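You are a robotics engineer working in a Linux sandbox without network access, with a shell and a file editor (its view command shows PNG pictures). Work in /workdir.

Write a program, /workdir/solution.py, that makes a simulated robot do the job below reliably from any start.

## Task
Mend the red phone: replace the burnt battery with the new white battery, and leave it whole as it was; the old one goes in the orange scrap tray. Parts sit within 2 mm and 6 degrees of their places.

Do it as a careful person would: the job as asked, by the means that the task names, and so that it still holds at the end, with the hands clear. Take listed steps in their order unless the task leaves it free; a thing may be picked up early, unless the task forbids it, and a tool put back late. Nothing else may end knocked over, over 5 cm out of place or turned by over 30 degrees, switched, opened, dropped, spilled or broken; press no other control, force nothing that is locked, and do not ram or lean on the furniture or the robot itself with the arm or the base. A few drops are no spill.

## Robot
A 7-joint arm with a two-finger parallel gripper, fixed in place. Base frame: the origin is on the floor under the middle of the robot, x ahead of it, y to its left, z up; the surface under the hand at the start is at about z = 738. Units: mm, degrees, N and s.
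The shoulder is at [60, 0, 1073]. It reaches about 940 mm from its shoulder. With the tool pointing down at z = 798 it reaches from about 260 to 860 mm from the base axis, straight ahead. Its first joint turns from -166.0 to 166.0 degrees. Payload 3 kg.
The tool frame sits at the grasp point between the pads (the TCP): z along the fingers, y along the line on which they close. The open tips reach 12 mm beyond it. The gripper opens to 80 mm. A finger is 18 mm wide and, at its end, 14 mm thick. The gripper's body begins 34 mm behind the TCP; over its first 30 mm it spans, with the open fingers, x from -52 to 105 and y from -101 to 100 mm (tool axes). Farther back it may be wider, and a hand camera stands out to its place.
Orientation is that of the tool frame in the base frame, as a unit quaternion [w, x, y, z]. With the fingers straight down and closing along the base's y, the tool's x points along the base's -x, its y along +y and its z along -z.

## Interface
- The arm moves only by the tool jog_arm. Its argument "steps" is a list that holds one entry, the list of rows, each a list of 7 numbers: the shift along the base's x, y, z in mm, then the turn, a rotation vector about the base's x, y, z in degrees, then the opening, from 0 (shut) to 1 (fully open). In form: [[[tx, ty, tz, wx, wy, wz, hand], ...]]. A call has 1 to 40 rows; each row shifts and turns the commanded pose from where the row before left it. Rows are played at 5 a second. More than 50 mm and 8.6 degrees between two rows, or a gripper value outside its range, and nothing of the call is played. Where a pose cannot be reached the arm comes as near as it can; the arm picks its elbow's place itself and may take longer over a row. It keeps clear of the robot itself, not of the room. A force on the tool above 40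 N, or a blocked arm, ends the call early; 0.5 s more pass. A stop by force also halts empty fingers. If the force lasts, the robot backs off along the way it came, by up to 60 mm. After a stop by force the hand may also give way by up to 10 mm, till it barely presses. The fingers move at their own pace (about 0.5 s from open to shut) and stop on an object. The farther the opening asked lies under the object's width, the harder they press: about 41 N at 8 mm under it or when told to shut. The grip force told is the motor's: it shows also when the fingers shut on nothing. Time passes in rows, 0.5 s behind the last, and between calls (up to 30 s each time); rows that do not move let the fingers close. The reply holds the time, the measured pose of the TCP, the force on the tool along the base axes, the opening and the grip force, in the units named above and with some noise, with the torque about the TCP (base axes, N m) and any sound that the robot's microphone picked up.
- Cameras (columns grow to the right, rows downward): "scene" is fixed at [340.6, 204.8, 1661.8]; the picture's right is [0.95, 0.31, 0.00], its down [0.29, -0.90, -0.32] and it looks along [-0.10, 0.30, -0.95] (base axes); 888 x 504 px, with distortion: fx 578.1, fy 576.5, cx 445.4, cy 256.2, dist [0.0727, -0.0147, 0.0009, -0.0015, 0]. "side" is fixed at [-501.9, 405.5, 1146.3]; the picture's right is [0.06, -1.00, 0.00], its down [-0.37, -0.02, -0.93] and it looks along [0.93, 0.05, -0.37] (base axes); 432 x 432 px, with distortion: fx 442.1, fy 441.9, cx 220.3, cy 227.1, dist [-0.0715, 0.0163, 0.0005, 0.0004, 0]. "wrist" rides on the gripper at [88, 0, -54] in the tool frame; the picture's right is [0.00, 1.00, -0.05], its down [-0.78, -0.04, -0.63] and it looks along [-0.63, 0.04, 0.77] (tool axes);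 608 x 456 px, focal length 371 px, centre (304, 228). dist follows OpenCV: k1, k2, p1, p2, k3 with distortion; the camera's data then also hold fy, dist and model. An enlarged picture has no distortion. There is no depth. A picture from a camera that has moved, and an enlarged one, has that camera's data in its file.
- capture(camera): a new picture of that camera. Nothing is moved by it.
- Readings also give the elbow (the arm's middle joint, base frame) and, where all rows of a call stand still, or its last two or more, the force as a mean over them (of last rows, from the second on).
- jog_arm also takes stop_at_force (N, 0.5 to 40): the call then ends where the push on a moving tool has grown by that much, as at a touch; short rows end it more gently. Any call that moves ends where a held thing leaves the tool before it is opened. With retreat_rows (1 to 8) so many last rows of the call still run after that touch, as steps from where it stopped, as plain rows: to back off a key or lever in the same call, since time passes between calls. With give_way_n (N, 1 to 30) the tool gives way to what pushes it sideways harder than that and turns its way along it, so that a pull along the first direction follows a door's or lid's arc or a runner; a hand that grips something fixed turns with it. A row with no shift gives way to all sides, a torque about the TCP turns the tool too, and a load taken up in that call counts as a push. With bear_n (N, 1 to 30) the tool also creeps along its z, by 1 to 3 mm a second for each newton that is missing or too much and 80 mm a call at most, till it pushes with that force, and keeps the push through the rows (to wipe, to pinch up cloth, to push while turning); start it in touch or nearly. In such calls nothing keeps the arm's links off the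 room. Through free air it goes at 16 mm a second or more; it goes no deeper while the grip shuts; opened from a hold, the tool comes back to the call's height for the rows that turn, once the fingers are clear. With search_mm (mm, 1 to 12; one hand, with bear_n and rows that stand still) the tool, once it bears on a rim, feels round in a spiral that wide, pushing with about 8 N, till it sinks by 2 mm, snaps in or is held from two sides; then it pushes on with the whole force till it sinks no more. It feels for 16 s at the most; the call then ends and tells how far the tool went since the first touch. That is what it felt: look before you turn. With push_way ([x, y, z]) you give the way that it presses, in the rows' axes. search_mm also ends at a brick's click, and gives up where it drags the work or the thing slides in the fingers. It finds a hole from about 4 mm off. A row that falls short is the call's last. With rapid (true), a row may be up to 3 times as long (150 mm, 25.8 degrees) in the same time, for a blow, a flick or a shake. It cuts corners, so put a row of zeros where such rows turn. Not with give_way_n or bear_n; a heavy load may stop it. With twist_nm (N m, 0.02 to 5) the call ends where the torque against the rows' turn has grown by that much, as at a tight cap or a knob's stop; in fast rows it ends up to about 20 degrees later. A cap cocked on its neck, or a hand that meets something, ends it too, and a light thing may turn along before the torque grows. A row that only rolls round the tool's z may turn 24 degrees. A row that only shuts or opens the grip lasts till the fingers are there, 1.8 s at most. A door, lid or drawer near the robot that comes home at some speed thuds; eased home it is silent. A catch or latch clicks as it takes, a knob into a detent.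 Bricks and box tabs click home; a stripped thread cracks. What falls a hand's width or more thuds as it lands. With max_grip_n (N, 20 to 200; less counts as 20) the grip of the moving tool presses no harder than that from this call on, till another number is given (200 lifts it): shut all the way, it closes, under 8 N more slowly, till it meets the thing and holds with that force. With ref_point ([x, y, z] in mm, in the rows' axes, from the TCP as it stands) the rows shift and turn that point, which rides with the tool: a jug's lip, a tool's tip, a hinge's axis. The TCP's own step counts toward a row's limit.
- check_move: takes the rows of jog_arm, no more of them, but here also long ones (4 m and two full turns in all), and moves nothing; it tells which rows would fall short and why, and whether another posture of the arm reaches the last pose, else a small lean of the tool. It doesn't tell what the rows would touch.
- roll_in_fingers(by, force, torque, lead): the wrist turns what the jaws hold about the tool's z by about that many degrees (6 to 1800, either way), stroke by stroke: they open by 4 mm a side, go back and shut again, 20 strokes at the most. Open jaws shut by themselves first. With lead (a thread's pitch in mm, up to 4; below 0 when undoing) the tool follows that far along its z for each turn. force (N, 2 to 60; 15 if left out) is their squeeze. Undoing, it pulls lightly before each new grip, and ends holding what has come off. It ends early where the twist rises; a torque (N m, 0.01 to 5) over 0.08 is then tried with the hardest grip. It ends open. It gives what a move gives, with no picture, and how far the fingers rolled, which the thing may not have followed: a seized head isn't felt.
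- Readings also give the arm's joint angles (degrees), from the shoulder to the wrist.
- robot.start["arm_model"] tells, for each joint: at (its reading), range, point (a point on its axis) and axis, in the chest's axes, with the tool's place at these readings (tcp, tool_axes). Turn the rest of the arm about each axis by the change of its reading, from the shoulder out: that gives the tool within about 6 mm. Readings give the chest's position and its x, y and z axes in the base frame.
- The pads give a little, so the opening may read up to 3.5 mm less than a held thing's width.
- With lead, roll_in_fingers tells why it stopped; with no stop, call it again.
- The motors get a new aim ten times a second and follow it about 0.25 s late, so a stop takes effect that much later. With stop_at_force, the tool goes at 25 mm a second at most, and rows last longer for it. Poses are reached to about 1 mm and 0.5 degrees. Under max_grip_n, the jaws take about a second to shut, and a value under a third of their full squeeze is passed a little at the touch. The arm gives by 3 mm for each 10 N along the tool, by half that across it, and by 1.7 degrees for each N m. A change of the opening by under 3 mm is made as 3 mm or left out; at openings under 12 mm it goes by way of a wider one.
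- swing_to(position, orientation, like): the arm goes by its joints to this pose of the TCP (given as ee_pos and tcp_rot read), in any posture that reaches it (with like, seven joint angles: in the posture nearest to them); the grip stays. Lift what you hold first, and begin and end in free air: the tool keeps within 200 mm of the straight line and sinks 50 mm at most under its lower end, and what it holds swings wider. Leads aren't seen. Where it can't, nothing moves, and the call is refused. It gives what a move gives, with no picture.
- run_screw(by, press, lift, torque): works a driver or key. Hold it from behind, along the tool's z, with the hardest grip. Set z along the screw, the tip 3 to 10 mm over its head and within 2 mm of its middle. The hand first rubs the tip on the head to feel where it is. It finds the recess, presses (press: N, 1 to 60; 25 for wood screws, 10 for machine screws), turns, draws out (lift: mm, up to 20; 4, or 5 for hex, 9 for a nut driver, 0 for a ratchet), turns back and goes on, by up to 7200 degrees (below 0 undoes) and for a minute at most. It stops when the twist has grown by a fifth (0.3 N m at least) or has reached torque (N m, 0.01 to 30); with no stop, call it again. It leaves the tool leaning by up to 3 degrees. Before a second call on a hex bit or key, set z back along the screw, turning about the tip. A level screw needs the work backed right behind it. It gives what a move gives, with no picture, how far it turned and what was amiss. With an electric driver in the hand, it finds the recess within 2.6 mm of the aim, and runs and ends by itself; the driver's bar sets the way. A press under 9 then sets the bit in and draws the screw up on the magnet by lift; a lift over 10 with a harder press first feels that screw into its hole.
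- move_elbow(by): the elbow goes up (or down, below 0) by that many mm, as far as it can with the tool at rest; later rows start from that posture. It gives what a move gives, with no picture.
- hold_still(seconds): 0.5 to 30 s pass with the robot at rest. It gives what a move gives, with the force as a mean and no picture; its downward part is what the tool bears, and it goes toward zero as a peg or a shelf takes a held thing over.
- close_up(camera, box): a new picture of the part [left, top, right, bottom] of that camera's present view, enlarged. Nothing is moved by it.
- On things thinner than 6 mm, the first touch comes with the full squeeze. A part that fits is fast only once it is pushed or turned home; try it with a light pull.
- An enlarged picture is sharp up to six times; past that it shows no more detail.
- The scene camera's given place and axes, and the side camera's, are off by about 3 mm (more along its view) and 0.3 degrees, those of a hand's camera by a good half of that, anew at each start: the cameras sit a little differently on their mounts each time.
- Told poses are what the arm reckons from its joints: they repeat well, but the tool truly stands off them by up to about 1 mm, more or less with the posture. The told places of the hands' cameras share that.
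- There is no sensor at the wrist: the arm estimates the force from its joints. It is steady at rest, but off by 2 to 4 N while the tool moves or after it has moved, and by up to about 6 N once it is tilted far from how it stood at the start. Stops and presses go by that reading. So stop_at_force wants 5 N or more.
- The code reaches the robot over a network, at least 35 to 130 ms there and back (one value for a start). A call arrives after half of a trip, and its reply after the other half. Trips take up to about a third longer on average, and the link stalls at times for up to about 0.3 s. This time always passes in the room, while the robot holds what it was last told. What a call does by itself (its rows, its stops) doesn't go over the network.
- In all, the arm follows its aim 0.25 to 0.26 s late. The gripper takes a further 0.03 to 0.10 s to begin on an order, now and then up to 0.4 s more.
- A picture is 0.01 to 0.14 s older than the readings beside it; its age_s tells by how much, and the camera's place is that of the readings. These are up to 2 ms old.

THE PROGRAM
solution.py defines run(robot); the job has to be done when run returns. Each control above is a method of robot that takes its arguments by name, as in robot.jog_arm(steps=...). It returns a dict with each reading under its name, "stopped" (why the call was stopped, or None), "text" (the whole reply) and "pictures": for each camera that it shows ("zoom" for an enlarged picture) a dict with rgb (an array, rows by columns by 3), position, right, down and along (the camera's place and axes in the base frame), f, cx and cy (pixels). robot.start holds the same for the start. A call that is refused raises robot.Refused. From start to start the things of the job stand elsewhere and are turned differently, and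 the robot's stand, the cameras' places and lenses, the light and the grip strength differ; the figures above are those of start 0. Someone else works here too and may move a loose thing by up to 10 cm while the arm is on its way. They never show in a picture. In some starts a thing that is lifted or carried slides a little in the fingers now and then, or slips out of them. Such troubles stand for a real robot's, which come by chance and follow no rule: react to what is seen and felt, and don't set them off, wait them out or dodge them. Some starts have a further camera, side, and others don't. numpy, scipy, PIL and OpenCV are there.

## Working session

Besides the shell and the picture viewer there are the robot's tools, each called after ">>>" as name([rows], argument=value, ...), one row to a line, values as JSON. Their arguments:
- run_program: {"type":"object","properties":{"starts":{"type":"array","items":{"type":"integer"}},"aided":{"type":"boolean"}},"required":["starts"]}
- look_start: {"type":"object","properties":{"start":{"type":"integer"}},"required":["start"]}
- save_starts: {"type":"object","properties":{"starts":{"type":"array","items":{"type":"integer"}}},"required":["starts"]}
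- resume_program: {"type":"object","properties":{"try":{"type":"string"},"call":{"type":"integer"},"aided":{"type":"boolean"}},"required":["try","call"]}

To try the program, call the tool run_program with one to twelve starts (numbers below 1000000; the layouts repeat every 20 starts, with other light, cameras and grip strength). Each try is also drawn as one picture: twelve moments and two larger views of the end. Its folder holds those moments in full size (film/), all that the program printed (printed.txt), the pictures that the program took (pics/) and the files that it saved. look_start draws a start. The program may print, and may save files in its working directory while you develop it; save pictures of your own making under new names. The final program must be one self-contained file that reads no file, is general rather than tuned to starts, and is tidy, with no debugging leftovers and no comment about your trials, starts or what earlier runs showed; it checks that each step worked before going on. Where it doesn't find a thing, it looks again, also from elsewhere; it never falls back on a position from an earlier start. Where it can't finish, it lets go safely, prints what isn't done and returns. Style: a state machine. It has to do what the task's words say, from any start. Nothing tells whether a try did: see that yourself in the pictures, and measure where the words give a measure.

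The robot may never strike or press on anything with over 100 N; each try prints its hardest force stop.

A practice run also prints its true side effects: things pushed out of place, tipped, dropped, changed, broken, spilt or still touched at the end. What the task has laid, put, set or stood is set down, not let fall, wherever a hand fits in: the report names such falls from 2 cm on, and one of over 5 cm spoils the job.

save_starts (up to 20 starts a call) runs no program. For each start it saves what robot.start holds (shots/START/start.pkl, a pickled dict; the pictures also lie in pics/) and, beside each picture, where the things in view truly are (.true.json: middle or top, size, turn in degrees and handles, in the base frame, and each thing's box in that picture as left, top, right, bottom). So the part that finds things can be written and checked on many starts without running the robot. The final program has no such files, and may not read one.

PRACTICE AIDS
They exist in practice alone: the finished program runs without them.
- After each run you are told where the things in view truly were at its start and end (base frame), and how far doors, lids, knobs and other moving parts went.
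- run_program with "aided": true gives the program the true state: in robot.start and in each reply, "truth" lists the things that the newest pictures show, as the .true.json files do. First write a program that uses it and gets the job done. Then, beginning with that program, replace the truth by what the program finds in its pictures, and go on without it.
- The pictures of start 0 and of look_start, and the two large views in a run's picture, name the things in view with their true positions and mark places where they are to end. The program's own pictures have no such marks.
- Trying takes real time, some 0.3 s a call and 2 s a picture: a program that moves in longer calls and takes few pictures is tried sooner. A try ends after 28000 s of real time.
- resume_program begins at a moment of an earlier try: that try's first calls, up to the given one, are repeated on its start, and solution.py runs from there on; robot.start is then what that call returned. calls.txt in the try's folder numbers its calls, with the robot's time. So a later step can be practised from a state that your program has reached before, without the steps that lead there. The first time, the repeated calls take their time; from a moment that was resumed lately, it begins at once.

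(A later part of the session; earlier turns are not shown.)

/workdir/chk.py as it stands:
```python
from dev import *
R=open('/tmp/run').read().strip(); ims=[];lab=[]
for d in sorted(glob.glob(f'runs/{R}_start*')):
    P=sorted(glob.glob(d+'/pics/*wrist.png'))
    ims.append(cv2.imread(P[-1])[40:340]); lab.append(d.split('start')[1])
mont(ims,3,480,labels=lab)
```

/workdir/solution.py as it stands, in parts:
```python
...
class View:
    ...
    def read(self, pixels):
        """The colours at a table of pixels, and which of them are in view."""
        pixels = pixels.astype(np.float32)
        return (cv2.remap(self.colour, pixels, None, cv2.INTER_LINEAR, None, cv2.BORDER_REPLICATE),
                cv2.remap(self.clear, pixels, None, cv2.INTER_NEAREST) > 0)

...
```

```bash
cd /workdir && cp solution.py solution_064_ok.py && echo 064 >/tmp/run; python3 -c "exec(open('chk.py').read())"; wc -l src/*.py solution.py; cat runs/064_start229/printed.txt | head -80
```

```text
   168 src/a_geom.py
   225 src/b_arm.py
    61 src/c_view.py
    69 src/d_fit.py
   201 src/e_things.py
   204 src/f_eyes.py
   614 src/g_job.py
   105 src/z_debug.py
  1542 solution.py
  3189 total
black inner cover, park: stopped in row 8: the held thing left the tool
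black inner cover, park: there is no free place for it
black inner cover, park: there is no free place for it
black inner cover, park: there is no free place for it
black inner cover, park: there is no free place for it
black inner cover, park: there is no free place for it
black inner cover, park: there is no free place for it
The battery is replaced and the phone is whole.
```

View /tmp/m.png

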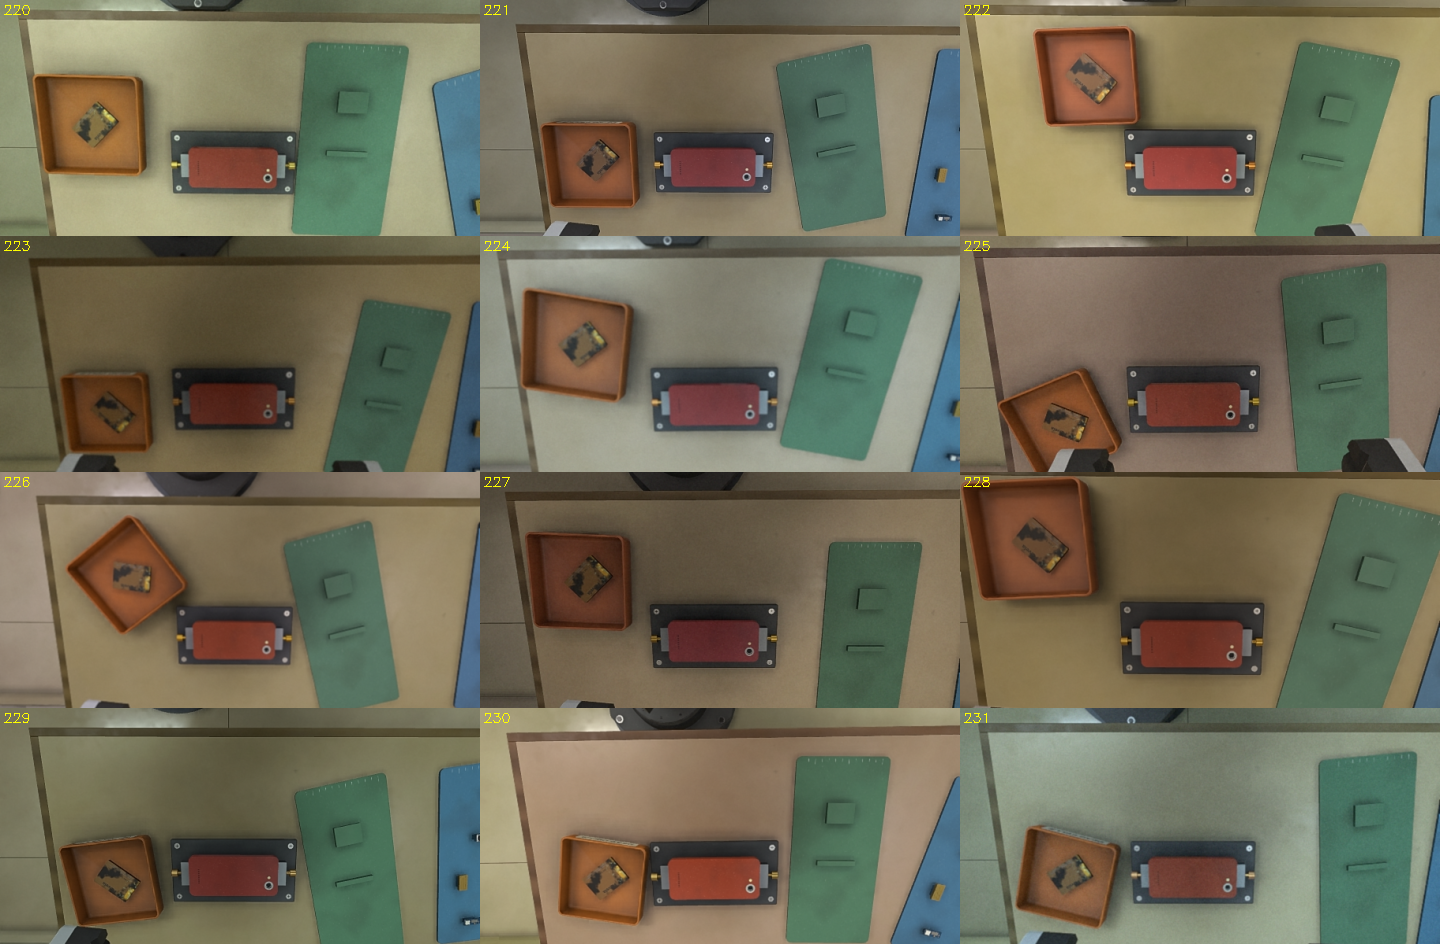

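```bash
cd /workdir && cat src/g_job.py
```

```text
# --------------------------------------------------------------------- job

@dataclass
class Grip:
    """A way to take a part."""
    hand: np.ndarray    # with the tips level with the part's top
    turn: int           # of the hand on the part; at 90 or 270 degrees it takes the ends
    span: float         # of the part between the fingers
    opening: float
    slant: float        # how far the part's edges then lie over and under the tips
    depth: float        # how far the tips should get down beside the lower edge
    cost: float


@dataclass
class Attempts:
    """What has been tried in the present job."""
    sought_at: list = field(default_factory=list)       # frames at which the part was not
    dragged_from: list = field(default_factory=list)    # frames at which it lay badly
    gripped_at: list = field(default_factory=list)      # hand poses of missed grips since
    failed: object = None                               # the state that failed last


class Repair:
    """The state machine: each state is a method that returns the next state.

    find_phone, measure_phone, then for each job: begin_job, [search], locate,
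    [feel_seat or drag], grip, lift, and park, or scrap and check_tray, or insert,
    press and inspect; then end_job.  After the last job comes finish.  A state that
    fails raises Trouble, which leads to recover or, after many setbacks, to give_up.
    """

    def __init__(self, robot):
        self.robot = robot
        self.arm = Arm(robot)
        self.eyes = Eyes(robot, self.arm)
        self.things = make_things()
        self.cover, self.inner, self.link, self.old, self.new, self.tray = self.things
        self.jobs = [(self.cover, self.park), (self.inner, self.park), (self.link, self.park),
                     (self.old, self.scrap), (self.new, self.insert), (self.link, self.insert),
                     (self.inner, self.insert), (self.cover, self.insert)]
        self.bench = None       # on the table under the phone, with y away from the robot
        self.floorplan = None
        self.relief = None
        self.chosen = None      # the grip for the present part
        self.held = None        # the part's frame as seen from the hand, while it is held
        self.attempts = Attempts()

    @property
    def part(self):
        """The part of the present job; the last check is about the burnt battery."""
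        return self.jobs[0][0] if self.jobs else self.old

    @property
    def placing(self):
        """The state that puts the present part where it is to go."""
        return self.jobs[0][1]

    @property
    def clear_height(self):
        """Above this, nothing on the table is in the way."""
        return self.bench[2, 3] + self.cover.scale * PHONE_TOP + 12

    def run(self):
        state = self.find_phone
        while state:
            try:
                state = state()
            except (Trouble, self.robot.Refused) as trouble:
                print(f"{self.part.name}, {state.__name__}: {trouble}")
                self.attempts.failed = state
                self.part.setbacks += 1
                state = self.recover if self.part.setbacks <= MOST_SETBACKS else self.give_up

    # States: finding the phone

    def find_phone(self):
        """Looks from afar, then makes sure from above with the hand camera."""
        cover, found = self.cover, []
        outline = Thing(cover.name, cover.size, cover.patches[:1])
        for camera in ("scene", "wrist"):
            found += outline.spot(self.eyes.look(camera), pose(UP * (TABLE_ABOUT + PHONE_TOP)),
                                  (950, 950), 4, 7, range(0, 180, 6), 4)
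        for guess in sorted(found, reverse=True)[:3]:
            if guess.score < 0.6 or apart(guess.frame, self.arm.shoulder) > REACH:
                continue
            view = self.eyes.look_down_on(self.bench_under(guess.frame) @ pose(SURVEY_SPOTS[0]))
            rough = cover.spot(view, guess.frame, (40, 40), 1.5, 4, range(0, 360, 4))[0]
            match = cover.fit([view], rough.frame, (5, 5, 0, 0, 0, 5), (5, 3, 2), 0.05)
            if min(rough.score, match.score) > 0.7 and abs(match.scale - 1) < 0.12:
                cover.frame, cover.scale = match.frame, match.scale
                return self.measure_phone
        raise Trouble("the phone is not seen")

    def measure_phone(self):
        """Close views and a touch give the phone's pose, its scale and the camera's error."""
        cover, arm, views = self.cover, self.arm, []
        stands = [cover.frame @ pose(yaw=turn) @ pose((30, 0, 60) if turn % 180 else (0, 0, 45))
                  for turn in (0, 90, 180, 270)]
        across = min(stands[1::2], key=lambda stand: abs(arm.wrist_twist(stand)))
        for stand in sorted([stands[0], across, stands[2]], key=arm.wrist_twist, reverse=True):
            arm.move(arm.eased(stand))
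            views.append(self.eyes.look())
        match = cover.fit(views, cover.frame, (5, 5, 10, 0, 0, 3), (10, 6, 3, 1.5),
                          0.05, CAMERA_PLAY)
        cover.frame, cover.scale = match.frame, match.scale

        arm.move(pose(place(cover.frame) + 25 * UP, yaw_of(arm.aim)), opening=0)
        if arm.touch(cover.frame[2, 3] + 4, beyond=15) is None:
            raise Trouble("the phone is not felt")
        top = arm.height
        arm.rise(top + 8)
        arm.set_fingers(FULL_OPEN)
        views.append(self.eyes.look())
        match = cover.fit(views, at_height(cover.frame, top), (5, 5, 0, 0, 0, 3), (5, 3, 1.5, 1),
                          0.05, CAMERA_PLAY)
        if match.score < 0.7:
            raise Trouble("the views of the phone disagree")

        self.eyes.error = match.camera_error
        for part in (cover, self.inner, self.link, self.old):
            part.scale, part.seated, part.lost = match.scale, True, False
            part.frame = part.seat = match.frame @ pose(match.scale * np.array(part.in_phone))
        self.new.scale = match.scale
        self.bench = self.bench_under(match.frame)
        return self.begin_job

    # States: taking a part

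    def begin_job(self):
        if not self.jobs:
            return self.finish
        self.new.seat = self.old.seat
        if self.part.lost:
            return self.search
        if self.placing != self.insert:
            self.survey()
        return self.locate

    def search(self):
        is_done = self.find(self.part) and self.part is self.old and self.is_scrapped()
        return self.end_job if is_done else self.locate

    def locate(self):
        """Finds the part exactly by close views, and chooses how to take it."""
        part = self.part
        self.choose_grip()
        if part.seated:
            view = self.hover(part.frame, self.chosen.turn)
            if part is self.old:
                part.first_sight = (view, part.frame)
            if part is self.old or self.looks_seated(view):
                return self.feel_seat
            part.seated = False

        turn = self.chosen.turn + 90 * len(self.attempts.sought_at)
        first = self.hover(part.frame, turn)
        aside = np.copysign(35, between(self.arm.hand, self.arm.shoulder)[1, 3])
        second = self.hover(moved(part.frame, aside * self.arm.hand[:3, 1]), turn)
        match = part.sight([first, second])
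        if match.score < 0.55:
            self.attempts.sought_at.append(part.frame)
            part.lost = True
            raise Trouble("it is not where it was")
        leans = np.abs(match.frame[2, :2]) * part.half > 0.8       # less is within the error
        part.frame = pose(place(match.frame), *(angles(match.frame) * (1, *leans)))
        self.choose_grip()
        if part is self.old and self.is_scrapped(margin=TRAY_WALL):
            can_take_it = part.setbacks < MOST_SETBACKS / 2 and not self.wants_dragging()
            return self.grip if tilt_of(part.frame) > 10 and can_take_it else self.end_job
        if self.placing == self.insert and self.attempts.failed != self.press and self.is_at_seat():
            return self.press
        return self.drag if self.wants_dragging() else self.grip

    def feel_seat(self):
        """Notes by a touch how high the seated part's top is."""
        part, arm, on_top = self.part, self.arm, self.chosen.hand
        arm.move(at_height(on_top, arm.aim[2, 3]), opening=0)
        higher = arm.touch(on_top[2, 3])
        if higher is None or abs(higher) > 3:
            raise Trouble("it is not felt where it was seen")
        part.frame = part.seat = moved(part.frame, higher * UP)
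        self.chosen.hand = moved(on_top, higher * UP)
        arm.rise(arm.height + 4)
        return self.grip

    def drag(self):
        """Draws the part to where the fingers can get round it, with the tips on its top."""
        part, arm = self.part, self.arm
        part.setbacks += 1
        self.attempts.gripped_at.clear()
        self.attempts.dragged_from.append(part.frame)
        shift = self.relief.way_out(part, self.attempts.dragged_from)
        hand = self.relief.hold_for_dragging(part, shift, self.chosen.turn)
        arm.move(at_height(hand, arm.aim[2, 3]), opening=0)
        if arm.touch(hand[2, 3] + 0.4 * tilt_of(part.frame), beyond=40) is None:
            raise Trouble("it is not felt where it was seen")
        arm.rub(shift)
        part.frame = at_height(moved(level(part.frame), shift), arm.height)
        arm.rise(self.clear_height + 10)
        return self.locate

    def grip(self):
        part, arm, chosen = self.part, self.arm, self.chosen
        least, wanted = part.grip_depth
        self.attempts.gripped_at.append(chosen.hand)
        above = 4 + chosen.slant
        start = chosen.hand @ pose(UP * above)
        arm.opening = chosen.opening
        if not part.seated:
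            arm.move(at_height(start, arm.aim[2, 3]))
            if arm.feel_toward(start, step=3.5, force=8):
                raise Trouble("the hand met something")
        arm.settle(start)
        if arm.feel_toward(arm.aim @ pose(-UP * (above + wanted + chosen.slant))):
            arm.unwedge()
        if -between(chosen.hand, arm.hand)[2, 3] < least:
            raise Trouble("a finger landed on something")
        arm.set_fingers(chosen.span - 2)        # so that they meet it softly
        arm.set_fingers(0, GRIP_N + 5 * min(part.setbacks, 3))
        if not -3 < arm.width - chosen.span < 1 + 0.3 * chosen.slant:
            raise Trouble(f"the fingers shut to {arm.width:.1f} mm")
        self.held = between(arm.hand, part.frame)
        return self.lift

    def lift(self):
        part, arm = self.part, self.arm
        part.seated = False
        if arm.feel_toward(at_height(arm.aim, arm.height + 16), step=1.2, force=MOST_PULL_N):
            self.let_go()
            raise Trouble("it does not come loose")
        self.check_hold()
        self.floorplan.vacate(part)
        self.attempts = Attempts()
        arm.rise(self.carry_height(arm.aim))
        return self.placing

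    # States: putting it somewhere

    def park(self):
        for _ in range(4):
            frame = self.floorplan.parking_place(self.part, self.arm, self.held)
            self.carry_over(frame)
            self.check_hold()
            height = self.lay(frame)
            self.floorplan.occupy(frame, self.part.half)
            if height is not None and height < 3.5:
                self.let_go()
                return self.end_job
        raise Trouble("no place was level")

    def scrap(self):
        tray, arm = self.tray, self.arm
        for _ in range(3):
            if tray.lost:
                return self.set_aside("the tray is not in sight")
            diagonal = wrap(4 * (yaw_of(tray.frame) + 45 - yaw_of(arm.aim))) / 4
            middle = pose(place(tray.frame), yaw_of(arm.aim) + diagonal)
            self.carry_over(middle @ pose((-20, 0, 0), yaw_of(self.held)))
            view, _ = self.check_hold()
            view.hide(apply(arm.hand @ self.held, self.old.box(3)))
            self.spot_tray(view, middle, (70, 70), 0.6)
            if not tray.lost and apart(tray.frame, middle) < 12:
                break
        floor = at_height(tray.frame, self.bench[2, 3] + TRAY_FLOOR + self.old.measures[2])
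        height = self.lay(pose(place(floor), yaw_of(arm.aim @ self.held)))
        if height is None or height > 12:
            return self.set_aside("the tray's floor is not felt")
        self.let_go()
        return self.check_tray

    def check_tray(self):
        if not (self.find(self.old) and self.is_scrapped()):
            raise Trouble("it is not seen in the tray's middle")
        return self.end_job

    def insert(self):
        """Lays the part in its seat, trying a little to each side if it rests on a rim."""
        part, arm = self.part, self.arm
        if self.chosen.turn % 180:
            return self.set_aside("it is held by its ends")
        if part.stand is None and self.chosen.depth > part.grip_depth[0]:
            part.stand = part.frame
        self.carry_over(part.seat)
        _, sits_well = self.check_hold()
        if not sits_well:
            return self.set_aside("it sits badly in the fingers")
        heights = {}
        for shift in SEAT_TRIES + (None,):
            x, y = shift or min(heights, key=lambda tried: heights[tried] + 0.5 * any(tried))
            if heights:
                arm.rise(arm.height + 7)
                arm.move(moved(arm.aim, -3 * UP))
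            height = heights[shift] = self.lay(part.seat @ pose((x, y, 0)))
            if height is None:
                return self.set_aside("the seat is not felt")
            if height < (4.5 if part.snaps else 1.4):
                break
        self.let_go()
        return self.press

    def press(self):
        """Presses the part home with shut fingers, till its top is as low as it was."""
        part, arm = self.part, self.arm
        home = part.seat[2, 3]
        arm.sounds = ""
        arm.move(at_height(part.seat @ pose(yaw=self.chosen.turn), arm.aim[2, 3]), opening=0)
        at_rest = arm.force[2]
        proud = arm.touch(home, beyond=4)
        if proud is None or proud > 4.5:
            raise Trouble("it is not felt in its seat")
        touching = arm.aim
        for _ in range(16):
            pushing = arm.force[2] - at_rest
            is_home = arm.height < home + 0.35 and pushing > 8 and not part.snaps
            if is_home or "snap" in arm.sounds or pushing > MOST_PUSH_N:
                break
            arm.lean(1.2)
        arm.move(at_height(touching, arm.height - 1.5), step=2.0)
        proud = arm.height - home
        arm.rise(home + 8)
        if abs(proud) > 0.6:
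            raise Trouble(f"it stands {proud:.1f} mm proud")
        return self.inspect

    def inspect(self):
        part = self.part
        if not self.looks_seated(self.hover(part.seat, self.chosen.turn)):
            raise Trouble("it does not look seated")
        part.frame, part.seated = part.seat, True
        return self.end_job

    def end_job(self):
        self.jobs.pop(0)
        self.attempts = Attempts()
        return self.begin_job

    # States: setbacks and endings

    def recover(self):
        """Frees the hand and begins the present job anew, looking before it acts."""
        self.free_hand()
        if self.bench is None:
            bearing = LOOKOUTS[(self.cover.setbacks - 1) % len(LOOKOUTS)]
            self.arm.rise(self.arm.home[2, 3])
            self.arm.travel(self.arm.shoulder @ pose(yaw=bearing) @ pose((480, 0, 0)))
            return self.find_phone
        is_unseen = self.attempts.failed in (self.search, self.check_tray)
        is_unseen |= len(self.attempts.sought_at) >= 3
        if len(self.jobs) > 1 and self.part is self.old and is_unseen:
            self.jobs.append(self.jobs[0])      # the phone need not wait for it
            return self.end_job
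        return self.begin_job

    def give_up(self):
        try:
            self.free_hand()
            self.arm.rise(self.arm.height + 80)
        except (Trouble, self.robot.Refused) as trouble:
            print(f"The hand could not be cleared: {trouble}")
        left = [f"{state.__name__} the {part.name}" for part, state in self.jobs]
        print("Not done:", ", ".join(left or ["see the burnt battery in the tray"]))

    def finish(self):
        """Takes the hand up and looks once more."""
        self.find(self.old)
        if not self.is_scrapped(margin=0):
            self.jobs.append((self.old, self.scrap))
            raise Trouble("it is no longer in the tray")
        print("The battery is replaced and the phone is whole.")

    # Helpers: looking

    def bench_under(self, cover):
        away = self.arm.bearing(cover) - 90 - yaw_of(cover)
        return cover @ pose(-UP * self.cover.scale * PHONE_TOP, 90 * round(away / 90))

    def wide_view(self, spot):
        self.arm.rise(self.clear_height + 20)
        view = self.eyes.look_down_on(self.bench @ pose(spot))
        if spot == SURVEY_SPOTS[0]:
            self.floorplan = self.floorplan or Floorplan(view, self.bench)
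            self.floorplan.update(view)
        if spot == SURVEY_SPOTS[0] or self.tray.lost:
            self.spot_tray(view, self.bench, (380, 300), 0.72)
        return view

    def survey(self):
        """Renews the floor plan and the tray's place."""
        for spot in SURVEY_SPOTS:
            self.wide_view(spot)
            if not (self.tray.lost and self.part is self.old):
                return
        self.tray.setbacks += 1
        raise Trouble("the tray is not seen anywhere")

    def spot_tray(self, view, around, half, enough):
        """Looks for a small and a large tray; after each search in vain, a fainter one will do."""
        tray, found = self.tray, []
        rim = at_height(around, self.bench[2, 3] + tray.size[2])
        for model in (replace(tray, scale=scale) for scale in (0.96, 1.05)):
            for rough in model.spot(view, rim, half, 3, 9, range(0, 90, 6), 2):
                match = model.fit([view], rough.frame, (8, 8, 0, 0, 0, 5), (10, 6, 3), 0.03)
                found.append(replace(match, score=0.7 * rough.score + 0.3 * match.score))
        best = max(found)
        tray.frame, tray.scale = best.frame, float(np.clip(best.scale, 0.92, 1.08))
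        tray.lost = best.score < enough - 0.04 * min(tray.setbacks, 3)

    def find(self, part):
        """Looks for the part in one wide view after another; tells whether it showed clearly."""
        def worth(match):
            if (between(self.bench, match.frame)[1, 3] > self.floorplan.back + 20
                    or apart(match.frame, self.arm.shoulder) > REACH + 50):
                return 0.0
            in_vain = sum(apart(match.frame, at) < 20 for at in self.attempts.sought_at)
            return match.score - 0.1 * in_vain

        part.lost, found = True, []
        plane = moved(self.bench, UP * (10 + part.measures[2]))
        for spot in SURVEY_SPOTS:
            found += part.spot(self.wide_view(spot), plane, (380, 280), 2, 4, range(0, 360, 6), 4)
            if max(map(worth, found)) > 0.72 and not (part is self.old and self.tray.lost):
                break
        if part.frame is not None:      # if it leans, it may show only as a change on the bench
            known = self.blocks() + [(self.cover.seat, self.cover.half)]
            for share, (x, y, _) in self.floorplan.changes(known):
                guess = pose((x, y, plane[2, 3]), yaw_of(part.frame))
                is_near = apart(guess, part.frame) < 120
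                found.append(Match(0.45 + share * (0.25 if is_near else 0.15), guess))
        best = max(found, key=worth)
        if worth(best) < 0.45:
            raise Trouble("it is not seen anywhere")
        is_reversed = part.ends_alike and abs(yaw_of(between(part.frame, best.frame))) > 90
        part.frame, part.lost = best.frame @ pose(yaw=180 * is_reversed), False
        return best.score > 0.72

    def hover(self, frame, turn):
        """A close view of the frame, with the hand turned on it so far as the wrist allows."""
        above = at_height(level(frame), max(frame[2, 3] + 40, self.clear_height)) @ pose(yaw=turn)
        self.arm.rise(self.clear_height)
        self.arm.move(self.arm.eased(above), opening=FULL_OPEN)
        return self.eyes.look()

    def is_scrapped(self, margin=42):
        """Whether the burnt battery's middle is under the tray's rim and that far inside it.

        With the usual margin, it can't be leaning on a wall.
        """
        tray, middle = self.tray, place(self.old.frame)
        return (not tray.lost and middle[2] < tray.frame[2, 3]
                and within(tray.frame, tray.half - margin, middle))

    def lies_on_phone(self):
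        return within(self.cover.seat, self.cover.half, place(self.part.frame))

    def is_at_seat(self, frame=None):
        off = between(self.part.seat, self.part.frame if frame is None else frame)
        return np.hypot(*off[:2, 3]) < 1.5 and off[2, 3] < 2 and abs(yaw_of(off)) < 2.5

    def looks_seated(self, view):
        match = self.part.fit([view], self.part.seat, (2, 2, 0, 0, 0, 1), (2.5, 1.5, 1))
        return match.score > 0.5 and self.is_at_seat(match.frame)

    # Helpers: handling

    def blocks(self):
        """The tops and half sizes of the other parts whose places are known."""
        return [(thing.frame, thing.half) for thing in self.things
                if thing not in (self.part, self.tray) and not thing.lost]

    def map_relief(self):
        phone, scale = at_height(self.cover.seat, self.bench[2, 3]), self.cover.scale
        holder = [(moved(phone, UP * scale * height), scale * np.array(half))
                  for half, height in HOLDER]
        self.relief = Relief(self.floorplan, self.tray, holder + self.blocks())

    def rated_grip(self, across, along, turn, gap, lean):
        part, arm = self.part, self.arm
        length, width, thickness = part.measures
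        span = length if across else width
        deep_enough = min(part.grip_depth[1], 0.75 * thickness)
        on_part = pose(yaw=across) @ pose((part.scale * along, 0, 0), turn)
        square = part.frame @ on_part
        hand = pose(place(square), *(angles(square) * (1, lean, lean)))
        hand = self.relief.kept_clear(hand, margin=8 + thickness)
        slant = abs(between(hand, square)[2, 1]) * span / 2
        depth = self.relief.room_under(apply(hand, finger_tracks(span, gap))).min() - slant
        tight = self.relief.room_under(apply(hand, finger_tracks(span, gap + 3))) < deep_enough

        twist = max(abs(arm.wrist_twist(frame @ on_part)) for frame in (part.frame, part.seat))
        is_out_of_view = along * np.cos(np.radians(turn)) < 0
        misses = sum(apart(hand, at) < 8 and abs(between(hand, at)[1, 1]) > 0.5
                     for at in self.attempts.gripped_at)
        cost = (twist + 5 * max(twist - 150, 0) + 160 * is_out_of_view + 2.5 * across
                + 2 * self.floorplan.overhang(hand) + 3 * tilt_of(between(hand, square))
                + 3 * abs(abs(along) - part.grips[0]) + 20 * (GAP - gap)
                + 400 * np.clip(1 - depth / deep_enough, 0, 1) + 600 * tight.mean()
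                + 30 * max(abs(along) - part.size[0] / 2, 0) + 250 * misses)
        return Grip(hand, across + turn, span, span + 2 * gap, slant, depth, cost)

    def choose_grip(self):
        part = self.part
        self.map_relief()
        places, gaps = (part.grips[:1], [GAP]) if part.seated else (part.grips, [GAP, 1.5])
        if part is self.link and apart(part.frame, part.seat) < 8:
            gaps = [0.8]        # the fingers then land on the socket's rim, and don't grip it
        by_ends_too = part.measures[0] + 2 * GAP < FULL_OPEN and not self.lies_on_phone()
        ways = product((0, 90) if by_ends_too else (0,), places, (0, 180), gaps, (1, 0.5))
        self.chosen = min((self.rated_grip(*way) for way in ways), key=lambda grip: grip.cost)

    def wants_dragging(self):
        part, attempts = self.part, self.attempts
        if part.setbacks >= MOST_SETBACKS:
            return False
        if self.lies_on_phone():
            return len(attempts.gripped_at) >= 3
        if attempts.dragged_from and not attempts.gripped_at:
            if tilt_of(part.frame) < 4 or apart(attempts.dragged_from[-1], part.frame) < 4:
                return False
        return self.chosen.depth < part.grip_depth[0] or len(attempts.gripped_at) >= 2

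    def is_holding(self):
        return self.held is not None and self.arm.width > self.chosen.span - 4

    def check_hold(self):
        """Sees how the part sits in the fingers; gives the view and whether it sits well."""
        part, arm = self.part, self.arm
        view = self.eyes.look()
        if not self.is_holding():
            raise Trouble("it slipped out of the fingers")
        turn, pitch = self.chosen.turn, np.degrees(np.arcsin(self.held[0, 2]))
        squared = pose(place(self.held) * (1, 0, 1), pitch=pitch) @ pose(yaw=-turn)
        in_view = self.held[0, 3] < FINGER[0]       # behind the fingers, no shift along it shows
        guesses = [self.held] + [pose((x * in_view, 0, z), pitch=dip) @ squared
                                 for x, z, dip in SLIDES]
        play = (0.5, 2, 2, 1.5, 1, 0.7) if turn % 180 else (2 * in_view, 0.5, 2, 1, 1.5, 0.7)
        matches = [part.fit([view], arm.hand @ guess, play, (2.5, 1.5, 1, 0.7))
                   for guess in guesses]
        trust = 0.03 if in_view else 0.2            # that it has not slid
        match = max(matches, key=lambda each: each.score + trust * (each is matches[0]))
        if match.score > 0.5:
            self.held = between(arm.hand, match.frame)
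        slid = abs(abs(self.held[0, 3]) - part.scale * part.grips[0])
        return view, match.score > 0.4 and slid < 8 and tilt_of(self.held) < 7

    def lowest(self, hand):
        """The lowest height of the fingers and the held part, with the hand at that pose."""
        fingertips = finger_tracks(self.chosen.span, 0)
        return apply(hand, np.vstack([fingertips, apply(self.held, self.part.box())]))[:, 2].min()

    def carry_height(self, hand):
        return self.clear_height + max(hand[2, 3] - self.lowest(hand), 0)

    def carry_over(self, frame):
        """Long parts go end first, so that they can't roll over an edge if they fall."""
        arm, (length, width, _) = self.arm, self.part.measures
        now, to_hand = arm.hand @ self.held, np.linalg.inv(self.held)

        def winding(stops):
            twists = [arm.wrist_twist(stop @ to_hand) for stop in (now, *stops)]
            return np.abs(np.diff(twists)).sum() + 10 * np.maximum(np.abs(twists) - 140, 0).sum()

        stops = [frame]
        if length > 2 * width and apart(now, frame) > 30:
            stops = min(([pose(place(end), heading(now, frame) + turn) for end in (now, frame)]
                         + stops for turn in (0, 180)), key=winding)
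        for stop in stops:
            goal = self.relief.kept_clear(at_height(stop, frame[2, 3]) @ to_hand)
            arm.rise(max(self.carry_height(arm.aim), self.carry_height(goal)) - 2)
            arm.move(at_height(goal, self.carry_height(goal)))

    def lay(self, frame):
        """Lowers the held part till it rests; tells how far over the frame that is, or None."""
        goal = self.relief.kept_clear(frame @ np.linalg.inv(self.held))
        dip = frame[2, 3] - self.part.measures[2] - self.lowest(goal)
        self.arm.settle(at_height(goal, self.arm.aim[2, 3]))
        height = self.arm.touch(goal[2, 3] + dip, beyond=7 + dip)
        if not self.is_holding():
            raise Trouble("it slipped out of the fingers")
        return height

    def let_go(self):
        part, arm = self.part, self.arm
        arm.rise(arm.height)
        part.frame, self.held = arm.hand @ self.held, None
        arm.withdraw(self.chosen.span + 2 * GAP, max(part.frame[2, 3], arm.height) + 7)

    def set_aside(self, reason):
        """Has the held part parked first, so that the hand can look around and take it anew."""
        if self.part.setbacks >= MOST_SETBACKS:
            raise Trouble(reason)
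        print(f"{self.part.name}: {reason}")
        self.part.setbacks += 1
        self.floorplan.occupy(self.part.frame, np.zeros(2))     # not where it was taken from
        self.jobs.insert(0, (self.part, self.park))
        return self.park

    def free_hand(self):
        """Sets down whatever is still held, and takes the hand up."""
        part, arm = self.part, self.arm
        if self.is_holding():
            arm.feel_toward(at_height(arm.aim, self.bench[2, 3] - 3), step=1.5)
            self.let_go()
        elif self.held is not None:
            part.frame, part.lost, self.held = arm.hand @ self.held, True, None
        is_pinching = arm.width > arm.opening + 1.2 or arm.reading["grip_force"] > 4
        if is_pinching and arm.width > 2:
            arm.set_fingers(arm.width + 2 * GAP)
        arm.rise(arm.height + 20 if self.bench is None else max(arm.height + 10, self.clear_height))


def run(robot):
    Repair(robot).run()
```

```bash
cd /workdir && cat src/f_eyes.py; cat runs/064_start229/calls.txt | cut -c1-150 | head -120; ls runs/064_start229/pics | head -150
```

```text
# -------------------------------------------------------------------- eyes

class Eyes:
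    """Takes pictures; knows how the hand camera sits and how far its data are off."""

    def __init__(self, robot, arm):
        self.robot, self.arm = robot, arm
        self.mount = between(arm.hand, View(robot.start["pictures"]["wrist"]).camera)
        self.error = np.zeros(6)

    def look(self, camera="wrist"):
        view = View(self.arm.note(self.robot.capture(camera=camera))["pictures"][camera])
        if camera == "wrist":
            view.camera = nudged(view.camera, self.error)
            view.hide_fingers(self.arm.hand, self.arm.width)
        return view

    def look_down_on(self, frame):
        """A wide view of the frame's surroundings, with its y running down the picture."""
        camera = frame @ pose(yaw=180, roll=168) @ pose((0, 0, -420))
        self.arm.opening = FULL_OPEN
        self.arm.travel(self.arm.drawn_in(camera @ np.linalg.inv(self.mount)))
        return self.look()


class Floorplan:
    """The bare, level ground around the phone, as wide views show it."""
    HALF, STEP = (330, 240), 1.5
    BLUR = 5.0      # the ground reaches so much nearer to an edge than it looks smooth

    def __init__(self, view, bench):
        self.bench = bench
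        self.points = grid(self.HALF, self.STEP)
        x, y = self.points[..., 0], self.points[..., 1]
        self.colour, smooth = self._read(view)
        regions, _ = ndimage.label(smooth)
        large = [regions == label for label, count in enumerate(np.bincount(regions.ravel()))
                 if label and count * self.STEP ** 2 > 8000]
        by_holder, nothing = (np.abs(x) < 50) & (np.abs(y) < 80), np.zeros_like(smooth)
        table = sum((region for region in large if region[by_holder].any()), nothing)
        if not table.any():
            raise Trouble("no bare table is seen around the phone")
        green = self.colour @ GREEN - np.median(self.colour[table] @ GREEN)
        self.mat = sum((region for region in large if np.median(green[region]) > 0.15
                        and np.median(self.colour[region] @ (0, 1, -1)) > 0), nothing)
        self.ground = table | self.mat
        self.bare, self.changed = self.ground.copy(), nothing
        distance, nearest = ndimage.distance_transform_edt(~self.ground, self.STEP, True, True)
        levels = np.where(distance > self.BLUR, CLUTTER, MAT * self.mat[tuple(nearest)])
        behind_front_edge = np.maximum.accumulate(self.ground)
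        self.levels = ndimage.grey_opening(levels * behind_front_edge, 4)
        self.outline = cv2.convexHull(self.points[self.ground][:, :2].astype(np.float32))
        self.back = y[table & (np.abs(x) < 50)].max()       # beyond this, things may stand tall

    def _read(self, view):
        colour, seen = view.plan(self.bench, self.HALF, self.STEP)
        colour = cv2.GaussianBlur(colour, None, 1.2)
        slope = np.hypot(cv2.Sobel(colour, -1, 1, 0), cv2.Sobel(colour, -1, 0, 1)).max(2) / 8
        smooth = seen & (slope < max(0.02, 3 * np.median(slope[seen])))
        return colour, ndimage.binary_opening(smooth, iterations=2)

    def update(self, view):
        """Bare is the ground that still looks as it did at first."""
        colour, smooth = self._read(view)
        change = colour - self.colour
        change -= np.median(change[self.ground], axis=0)
        self.changed = np.abs(change).max(2) > 0.25
        self.bare = self.ground & smooth & ~self.changed

    def beneath(self, frame, half):
        """The cells under a rectangle."""
        return within(between(self.bench, level(frame)), half, self.points)

    def vacate(self, part):
        self.bare |= self.ground & self.beneath(part.frame, part.half + 12)

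    def occupy(self, frame, half):
        self.bare &= ~self.beneath(frame, half + self.BLUR)

    def changes(self, known):
        """The three most changed places outside the known rectangles: how much, and where."""
        unknown = self.changed.astype(float)
        for frame, half in known:
            unknown[self.beneath(frame, half + self.BLUR)] = 0
        for _ in range(3):
            shares = ndimage.gaussian_filter(unknown, 12 / self.STEP, mode="constant")
            cell = np.unravel_index(shares.argmax(), shares.shape)
            yield shares[cell], apply(self.bench, self.points[cell])
            unknown[self.beneath(self.bench @ pose(self.points[cell]), 35)] = 0

    def overhang(self, hand):
        """How far the hand's body reaches beyond the free table, toward the back."""
        body = apply(between(self.bench, hand), corners(*HAND_BODY))
        return max(body[:, 1].max() - self.back, 0.0)

    def inland(self, frame):
        """How far the frame lies inside the ground's outline, at which the table may end."""
        return cv2.pointPolygonTest(self.outline, between(self.bench, frame)[:2, 3].tolist(), True)

    def parking_place(self, part, arm, held):
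        """Where the held part lies flat, with room for the present grip and for the best one."""
        room = (self.STEP * ndimage.distance_transform_edt(self.bare)).astype(np.float32)
        x, y, _ = np.moveaxis(apply(between(arm.shoulder, self.bench), self.points), -1, 0)
        bearing, stretch = np.degrees(np.arctan2(y, x)), np.hypot(x, y) + abs(held[0, 3])
        x, y, _ = np.moveaxis(self.points, -1, 0)
        far = np.maximum(stretch + 30 - REACH, y + abs(held[0, 3]) + HAND_RADIUS - self.back)
        _, width, thickness = part.measures
        grips = ((np.linalg.inv(held), arm.width), (pose((part.grips[0], 0, 0)), width))
        rectangles = [(pose(), part.half)] + [(hand, (FINGER[0] / 2, span / 2 + GAP + FINGER[1]))
                                              for hand, span in grips]
        nearby = grid((75, 75), self.STEP)
        best_cost, best = np.inf, part.stand
        for turn in range(0, 360, 15):
            hand = pose(yaw=turn) @ np.linalg.inv(held)
            footprint = np.any([within(pose(yaw=turn) @ frame, half, nearby)
                                for frame, half in rectangles], 0)
            margin = cv2.erode(room, footprint.astype(np.uint8), borderValue=0)
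            twist = wrap(bearing - yaw_of(self.bench @ hand) - WRIST_MIDDLE)
            askew = np.abs(wrap(2 * (turn - np.degrees(np.arctan2(y, x))))) / 2
            cost = (0.5 * np.hypot(x, y) + 0.2 * np.maximum(y, 0) + 0.3 * askew
                    + 0.2 * np.abs(twist - arm.wrist_twist(arm.aim))
                    + 0.8 * np.maximum(np.abs(twist) - 110, 0) + 8 * np.maximum(far, 0)
                    - 90 * self.mat - 18 * np.sqrt(np.minimum(margin, 16)))
            cost[(far > 20) | (margin <= 0) | (np.abs(twist) > 150)] = np.inf
            cell = np.unravel_index(cost.argmin(), cost.shape)
            if cost[cell] < best_cost:
                top = self.points[cell] + UP * (thickness + MAT * self.mat[cell])
                best_cost, best = cost[cell], self.bench @ pose(top, turn)
        if best is None:
            raise Trouble("there is no free place for it")
        return best


class Relief:
    """How high things stand: the floor plan's levels, the tray, and blocks (top, half size)."""
    BODY = filling(*HAND_BODY, 8)

    def __init__(self, floorplan, tray, blocks):
        self.plan, levels = floorplan, floorplan.levels.copy()
        if not tray.lost:
            levels[floorplan.beneath(tray.frame, tray.half)] = tray.size[2]
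            levels[floorplan.beneath(tray.frame, tray.half - TRAY_WALL)] = TRAY_FLOOR
        self.heights = floorplan.bench[2, 3] + levels
        for top, half in blocks:
            inside = floorplan.beneath(top, half)
            self.heights[inside] = np.maximum(self.heights[inside], top[2, 3])

    def under(self, points):
        cells = (apply(np.linalg.inv(self.plan.bench), points)[..., :2] + self.plan.HALF)
        cells = np.moveaxis(cells[..., ::-1], -1, 0) / self.plan.STEP
        return ndimage.map_coordinates(self.heights, cells, order=0, mode="nearest")

    def room_under(self, points):
        return points[..., 2] - self.under(points)

    def kept_clear(self, hand, margin=8.0):
        """The hand's pose, leaning no more than leaves its body clear of everything."""
        yaw, pitch, roll = angles(hand)
        for share in np.linspace(1, 0, 11):
            result = pose(place(hand), yaw, share * pitch, share * roll)
            if self.room_under(apply(result, self.BODY)).min() > margin:
                break
        return result

    def way_out(self, part, bad_places):
        """The shift that draws a part to free ground: downhill, to no step and no brink."""
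        length, width, thickness = part.measures
        sole = apply(part.frame, filling((-length / 2, -width / 2, -thickness),
                                         (length / 2, width / 2, -thickness), 3))
        needed = np.array([length / 2 + 4, width / 2 + 2 * GAP + FINGER[1], 0])
        around = apply(level(part.frame), filling(-needed, needed, 3))
        tips = np.array([apply(level(part.frame) @ pose((along, 0, 0)), finger_tracks(width, GAP))
                         for along in part.grips])
        start = np.maximum(sole[:, 2], self.under(sole))
        brink = min(BRINK, self.plan.inland(part.frame))

        def cost(shift):
            passed = self.under(sole + np.linspace(0, 1, 9)[:, None, None] * shift).max(0)
            there = self.under(around + shift) - self.plan.bench[2, 3]
            bed, distance = self.under(sole + shift), np.linalg.norm(shift)
            is_hemmed_in = self.under(tips + shift).max(1).min() > np.median(bed)
            end = moved(level(part.frame), shift)
            climb = np.sqrt(np.mean(np.maximum(passed - start - 1, 0) ** 2))
            return (3 * climb + bed.std() + is_hemmed_in
                    + 0.5 * (there.std() + np.maximum(there - MAT, 0).mean())
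                    + sum(apart(end, bad) < 15 for bad in bad_places)
                    + 0.03 * self.plan.overhang(end) + 1000 * (self.plan.inland(end) < brink)
                    + 0.025 * distance - 4 * (part.frame[:3, 2] @ shift) / distance)

        return min((apply(pose(yaw=way), (distance, 0, 0))
                    for way in range(0, 360, 15) for distance in range(16, 90, 8)), key=cost)

    def hold_for_dragging(self, part, shift, turn):
        """Where on the part the shut fingertips can rest without meeting anything else."""
        tips = grid((FINGER[0] / 2 + 2, FINGER[1] + 2), 2)
        way = np.linspace(0, 1, 5)[:, None, None, None] * shift

        def cost(hand):
            blocked = self.room_under(apply(hand, tips) + way) < 1
            return blocked[0].mean() + blocked.mean() + 0.002 * apart(hand, part.frame)

        return min((level(part.frame @ pose((share * part.half[0], aside, 0), turn))
                    for share in (0, 0.6, -0.6) for aside in (0, 9, -9)), key=cost)
1 0.1 s capture
2 0.9 s capture
3 4.4 s jog_arm
4 4.4 s capture
5 7.7 s jog_arm
6 7.8 s capture
7 10.6 s jog_arm
8 10.6 s capture
9 14.0 s jog_arm
10 14.1 s capture
11 15.4 s jog_arm
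12 19.3 s jog_arm
13 20.5 s jog_arm
14 21.6 s jog_arm
15 23.0 s jog_arm
16 23.1 s capture
17 24.8 s jog_arm
18 29.0 s jog_arm
19 29.0 s capture
20 33.5 s jog_arm
21 33.6 s capture
22 36.6 s jog_arm
23 41.2 s jog_arm
24 42.4 s jog_arm
25 43.6 s jog_arm
26 45.1 s jog_arm
27 49.3 s jog_arm
28 50.6 s jog_arm
29 51.6 s jog_arm
30 55.0 s jog_arm
31 55.0 s capture
32 56.7 s jog_arm
33 60.4 s jog_arm
34 62.4 s jog_arm
35 65.0 s jog_arm
36 65.0 s capture
37 66.8 s jog_arm
38 71.5 s jog_arm
39 72.7 s jog_arm
40 73.8 s jog_arm
41 75.0 s jog_arm
42 76.8 s jog_arm
43 78.7 s jog_arm
44 82.5 s jog_arm
45 82.6 s capture
46 87.0 s jog_arm
47 87.1 s capture
48 90.1 s jog_arm
49 94.8 s jog_arm
50 96.0 s jog_arm
51 97.1 s jog_arm
52 98.7 s jog_arm
53 99.8 s jog_arm
54 101.0 s jog_arm
55 102.2 s jog_arm
56 103.3 s jog_arm
57 106.9 s jog_arm
58 108.3 s jog_arm
59 109.2 s jog_arm
60 112.6 s jog_arm
61 112.7 s capture
62 114.7 s jog_arm
63 117.1 s jog_arm
64 119.7 s jog_arm
65 120.8 s jog_arm
66 122.0 s jog_arm
67 123.2 s jog_arm
68 126.5 s jog_arm
69 126.6 s capture
70 130.0 s jog_arm
71 130.0 s capture
72 133.7 s jog_arm
73 133.7 s capture
74 138.5 s jog_arm
75 138.5 s capture
76 139.9 s jog_arm
77 140.0 s capture
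78 141.6 s jog_arm
79 144.7 s jog_arm
80 145.9 s jog_arm
81 149.4 s jog_arm
82 151.1 s jog_arm
83 152.1 s jog_arm
84 155.4 s jog_arm
85 155.5 s capture
86 157.8 s jog_arm
87 159.6 s jog_arm
88 159.7 s capture
89 161.7 s jog_arm
90 162.9 s jog_arm
91 164.1 s jog_arm
92 165.2 s jog_arm
93 168.3 s jog_arm
94 169.5 s jog_arm
95 171.5 s jog_arm
96 172.7 s jog_arm
97 174.2 s jog_arm
98 175.6 s jog_arm
99 176.9 s jog_arm
100 180.3 s jog_arm
101 180.4 s capture
102 184.0 s jog_arm
103 184.1 s capture
104 185.5 s jog_arm
105 185.5 s capture
106 187.2 s jog_arm
107 189.9 s jog_arm
108 191.1 s jog_arm
109 196.6 s jog_arm
110 197.8 s jog_arm
111 198.9 s jog_arm
112 199.9 s jog_arm
113 203.3 s jog_arm
114 203.3 s capture
115 205.8 s jog_arm
116 207.8 s jog_arm
117 207.9 s capture
118 210.2 s jog_arm
119 213.6 s jog_arm
120 214.8 s jog_arm
000_scene.json
000_scene.png
000_side.json
000_side.png
000_wrist.json
000_wrist.png
001_scene.json
001_scene.png
002_wrist.json
002_wrist.png
004_wrist.json
004_wrist.png
007_wrist.json
007_wrist.png
009_wrist.json
009_wrist.png
012_wrist.json
012_wrist.png
019_wrist.json
019_wrist.png
023_wrist.json
023_wrist.png
026_wrist.json
026_wrist.png
039_wrist.json
039_wrist.png
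045_wrist.json
045_wrist.png
057_wrist.json
057_wrist.png
060_wrist.json
060_wrist.png
078_wrist.json
078_wrist.png
088_wrist.json
088_wrist.png
090_wrist.json
090_wrist.png
093_wrist.json
093_wrist.png
095_wrist.json
095_wrist.png
097_wrist.json
097_wrist.png
107_wrist.json
107_wrist.png
111_wrist.json
111_wrist.png
126_wrist.json
126_wrist.png
128_wrist.json
128_wrist.png
130_wrist.json
130_wrist.png
141_wrist.json
141_wrist.png
144_wrist.json
144_wrist.png
155_wrist.json
155_wrist.png
158_wrist.json
158_wrist.png
160_wrist.json
160_wrist.png
169_wrist.json
169_wrist.png
172_wrist.json
172_wrist.png
187_wrist.json
187_wrist.png
189_wrist.json
189_wrist.png
191_wrist.json
191_wrist.png
201_wrist.json
201_wrist.png
205_wrist.json
205_wrist.png
216_wrist.json
216_wrist.png
218_wrist.json
218_wrist.png
220_wrist.json
220_wrist.png
233_wrist.json
233_wrist.png
236_wrist.json
236_wrist.png
249_wrist.json
249_wrist.png
251_wrist.json
251_wrist.png
253_wrist.json
253_wrist.png
262_wrist.json
262_wrist.png
265_wrist.json
265_wrist.png
276_wrist.json
276_wrist.png
278_wrist.json
278_wrist.png
280_wrist.json
280_wrist.png
289_wrist.json
289_wrist.png
295_wrist.json
295_wrist.png
304_wrist.json
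304_wrist.png
306_wrist.json
306_wrist.png
317_wrist.json
317_wrist.png
322_wrist.json
322_wrist.png
332_wrist.json
332_wrist.png
334_wrist.json
334_wrist.png
347_wrist.json
347_wrist.png
350_wrist.json
350_wrist.png
364_wrist.json
364_wrist.png
366_wrist.json
366_wrist.png
368_wrist.json
368_wrist.png
370_wrist.json
370_wrist.png
379_wrist.json
379_wrist.png
382_wrist.json
382_wrist.png
399_wrist.json
399_wrist.png
401_wrist.json
401_wrist.png
404_wrist.json
404_wrist.png
412_wrist.json
412_wrist.png
418_wrist.json
418_wrist.png
436_wrist.json
436_wrist.png
438_wrist.json
438_wrist.png
```

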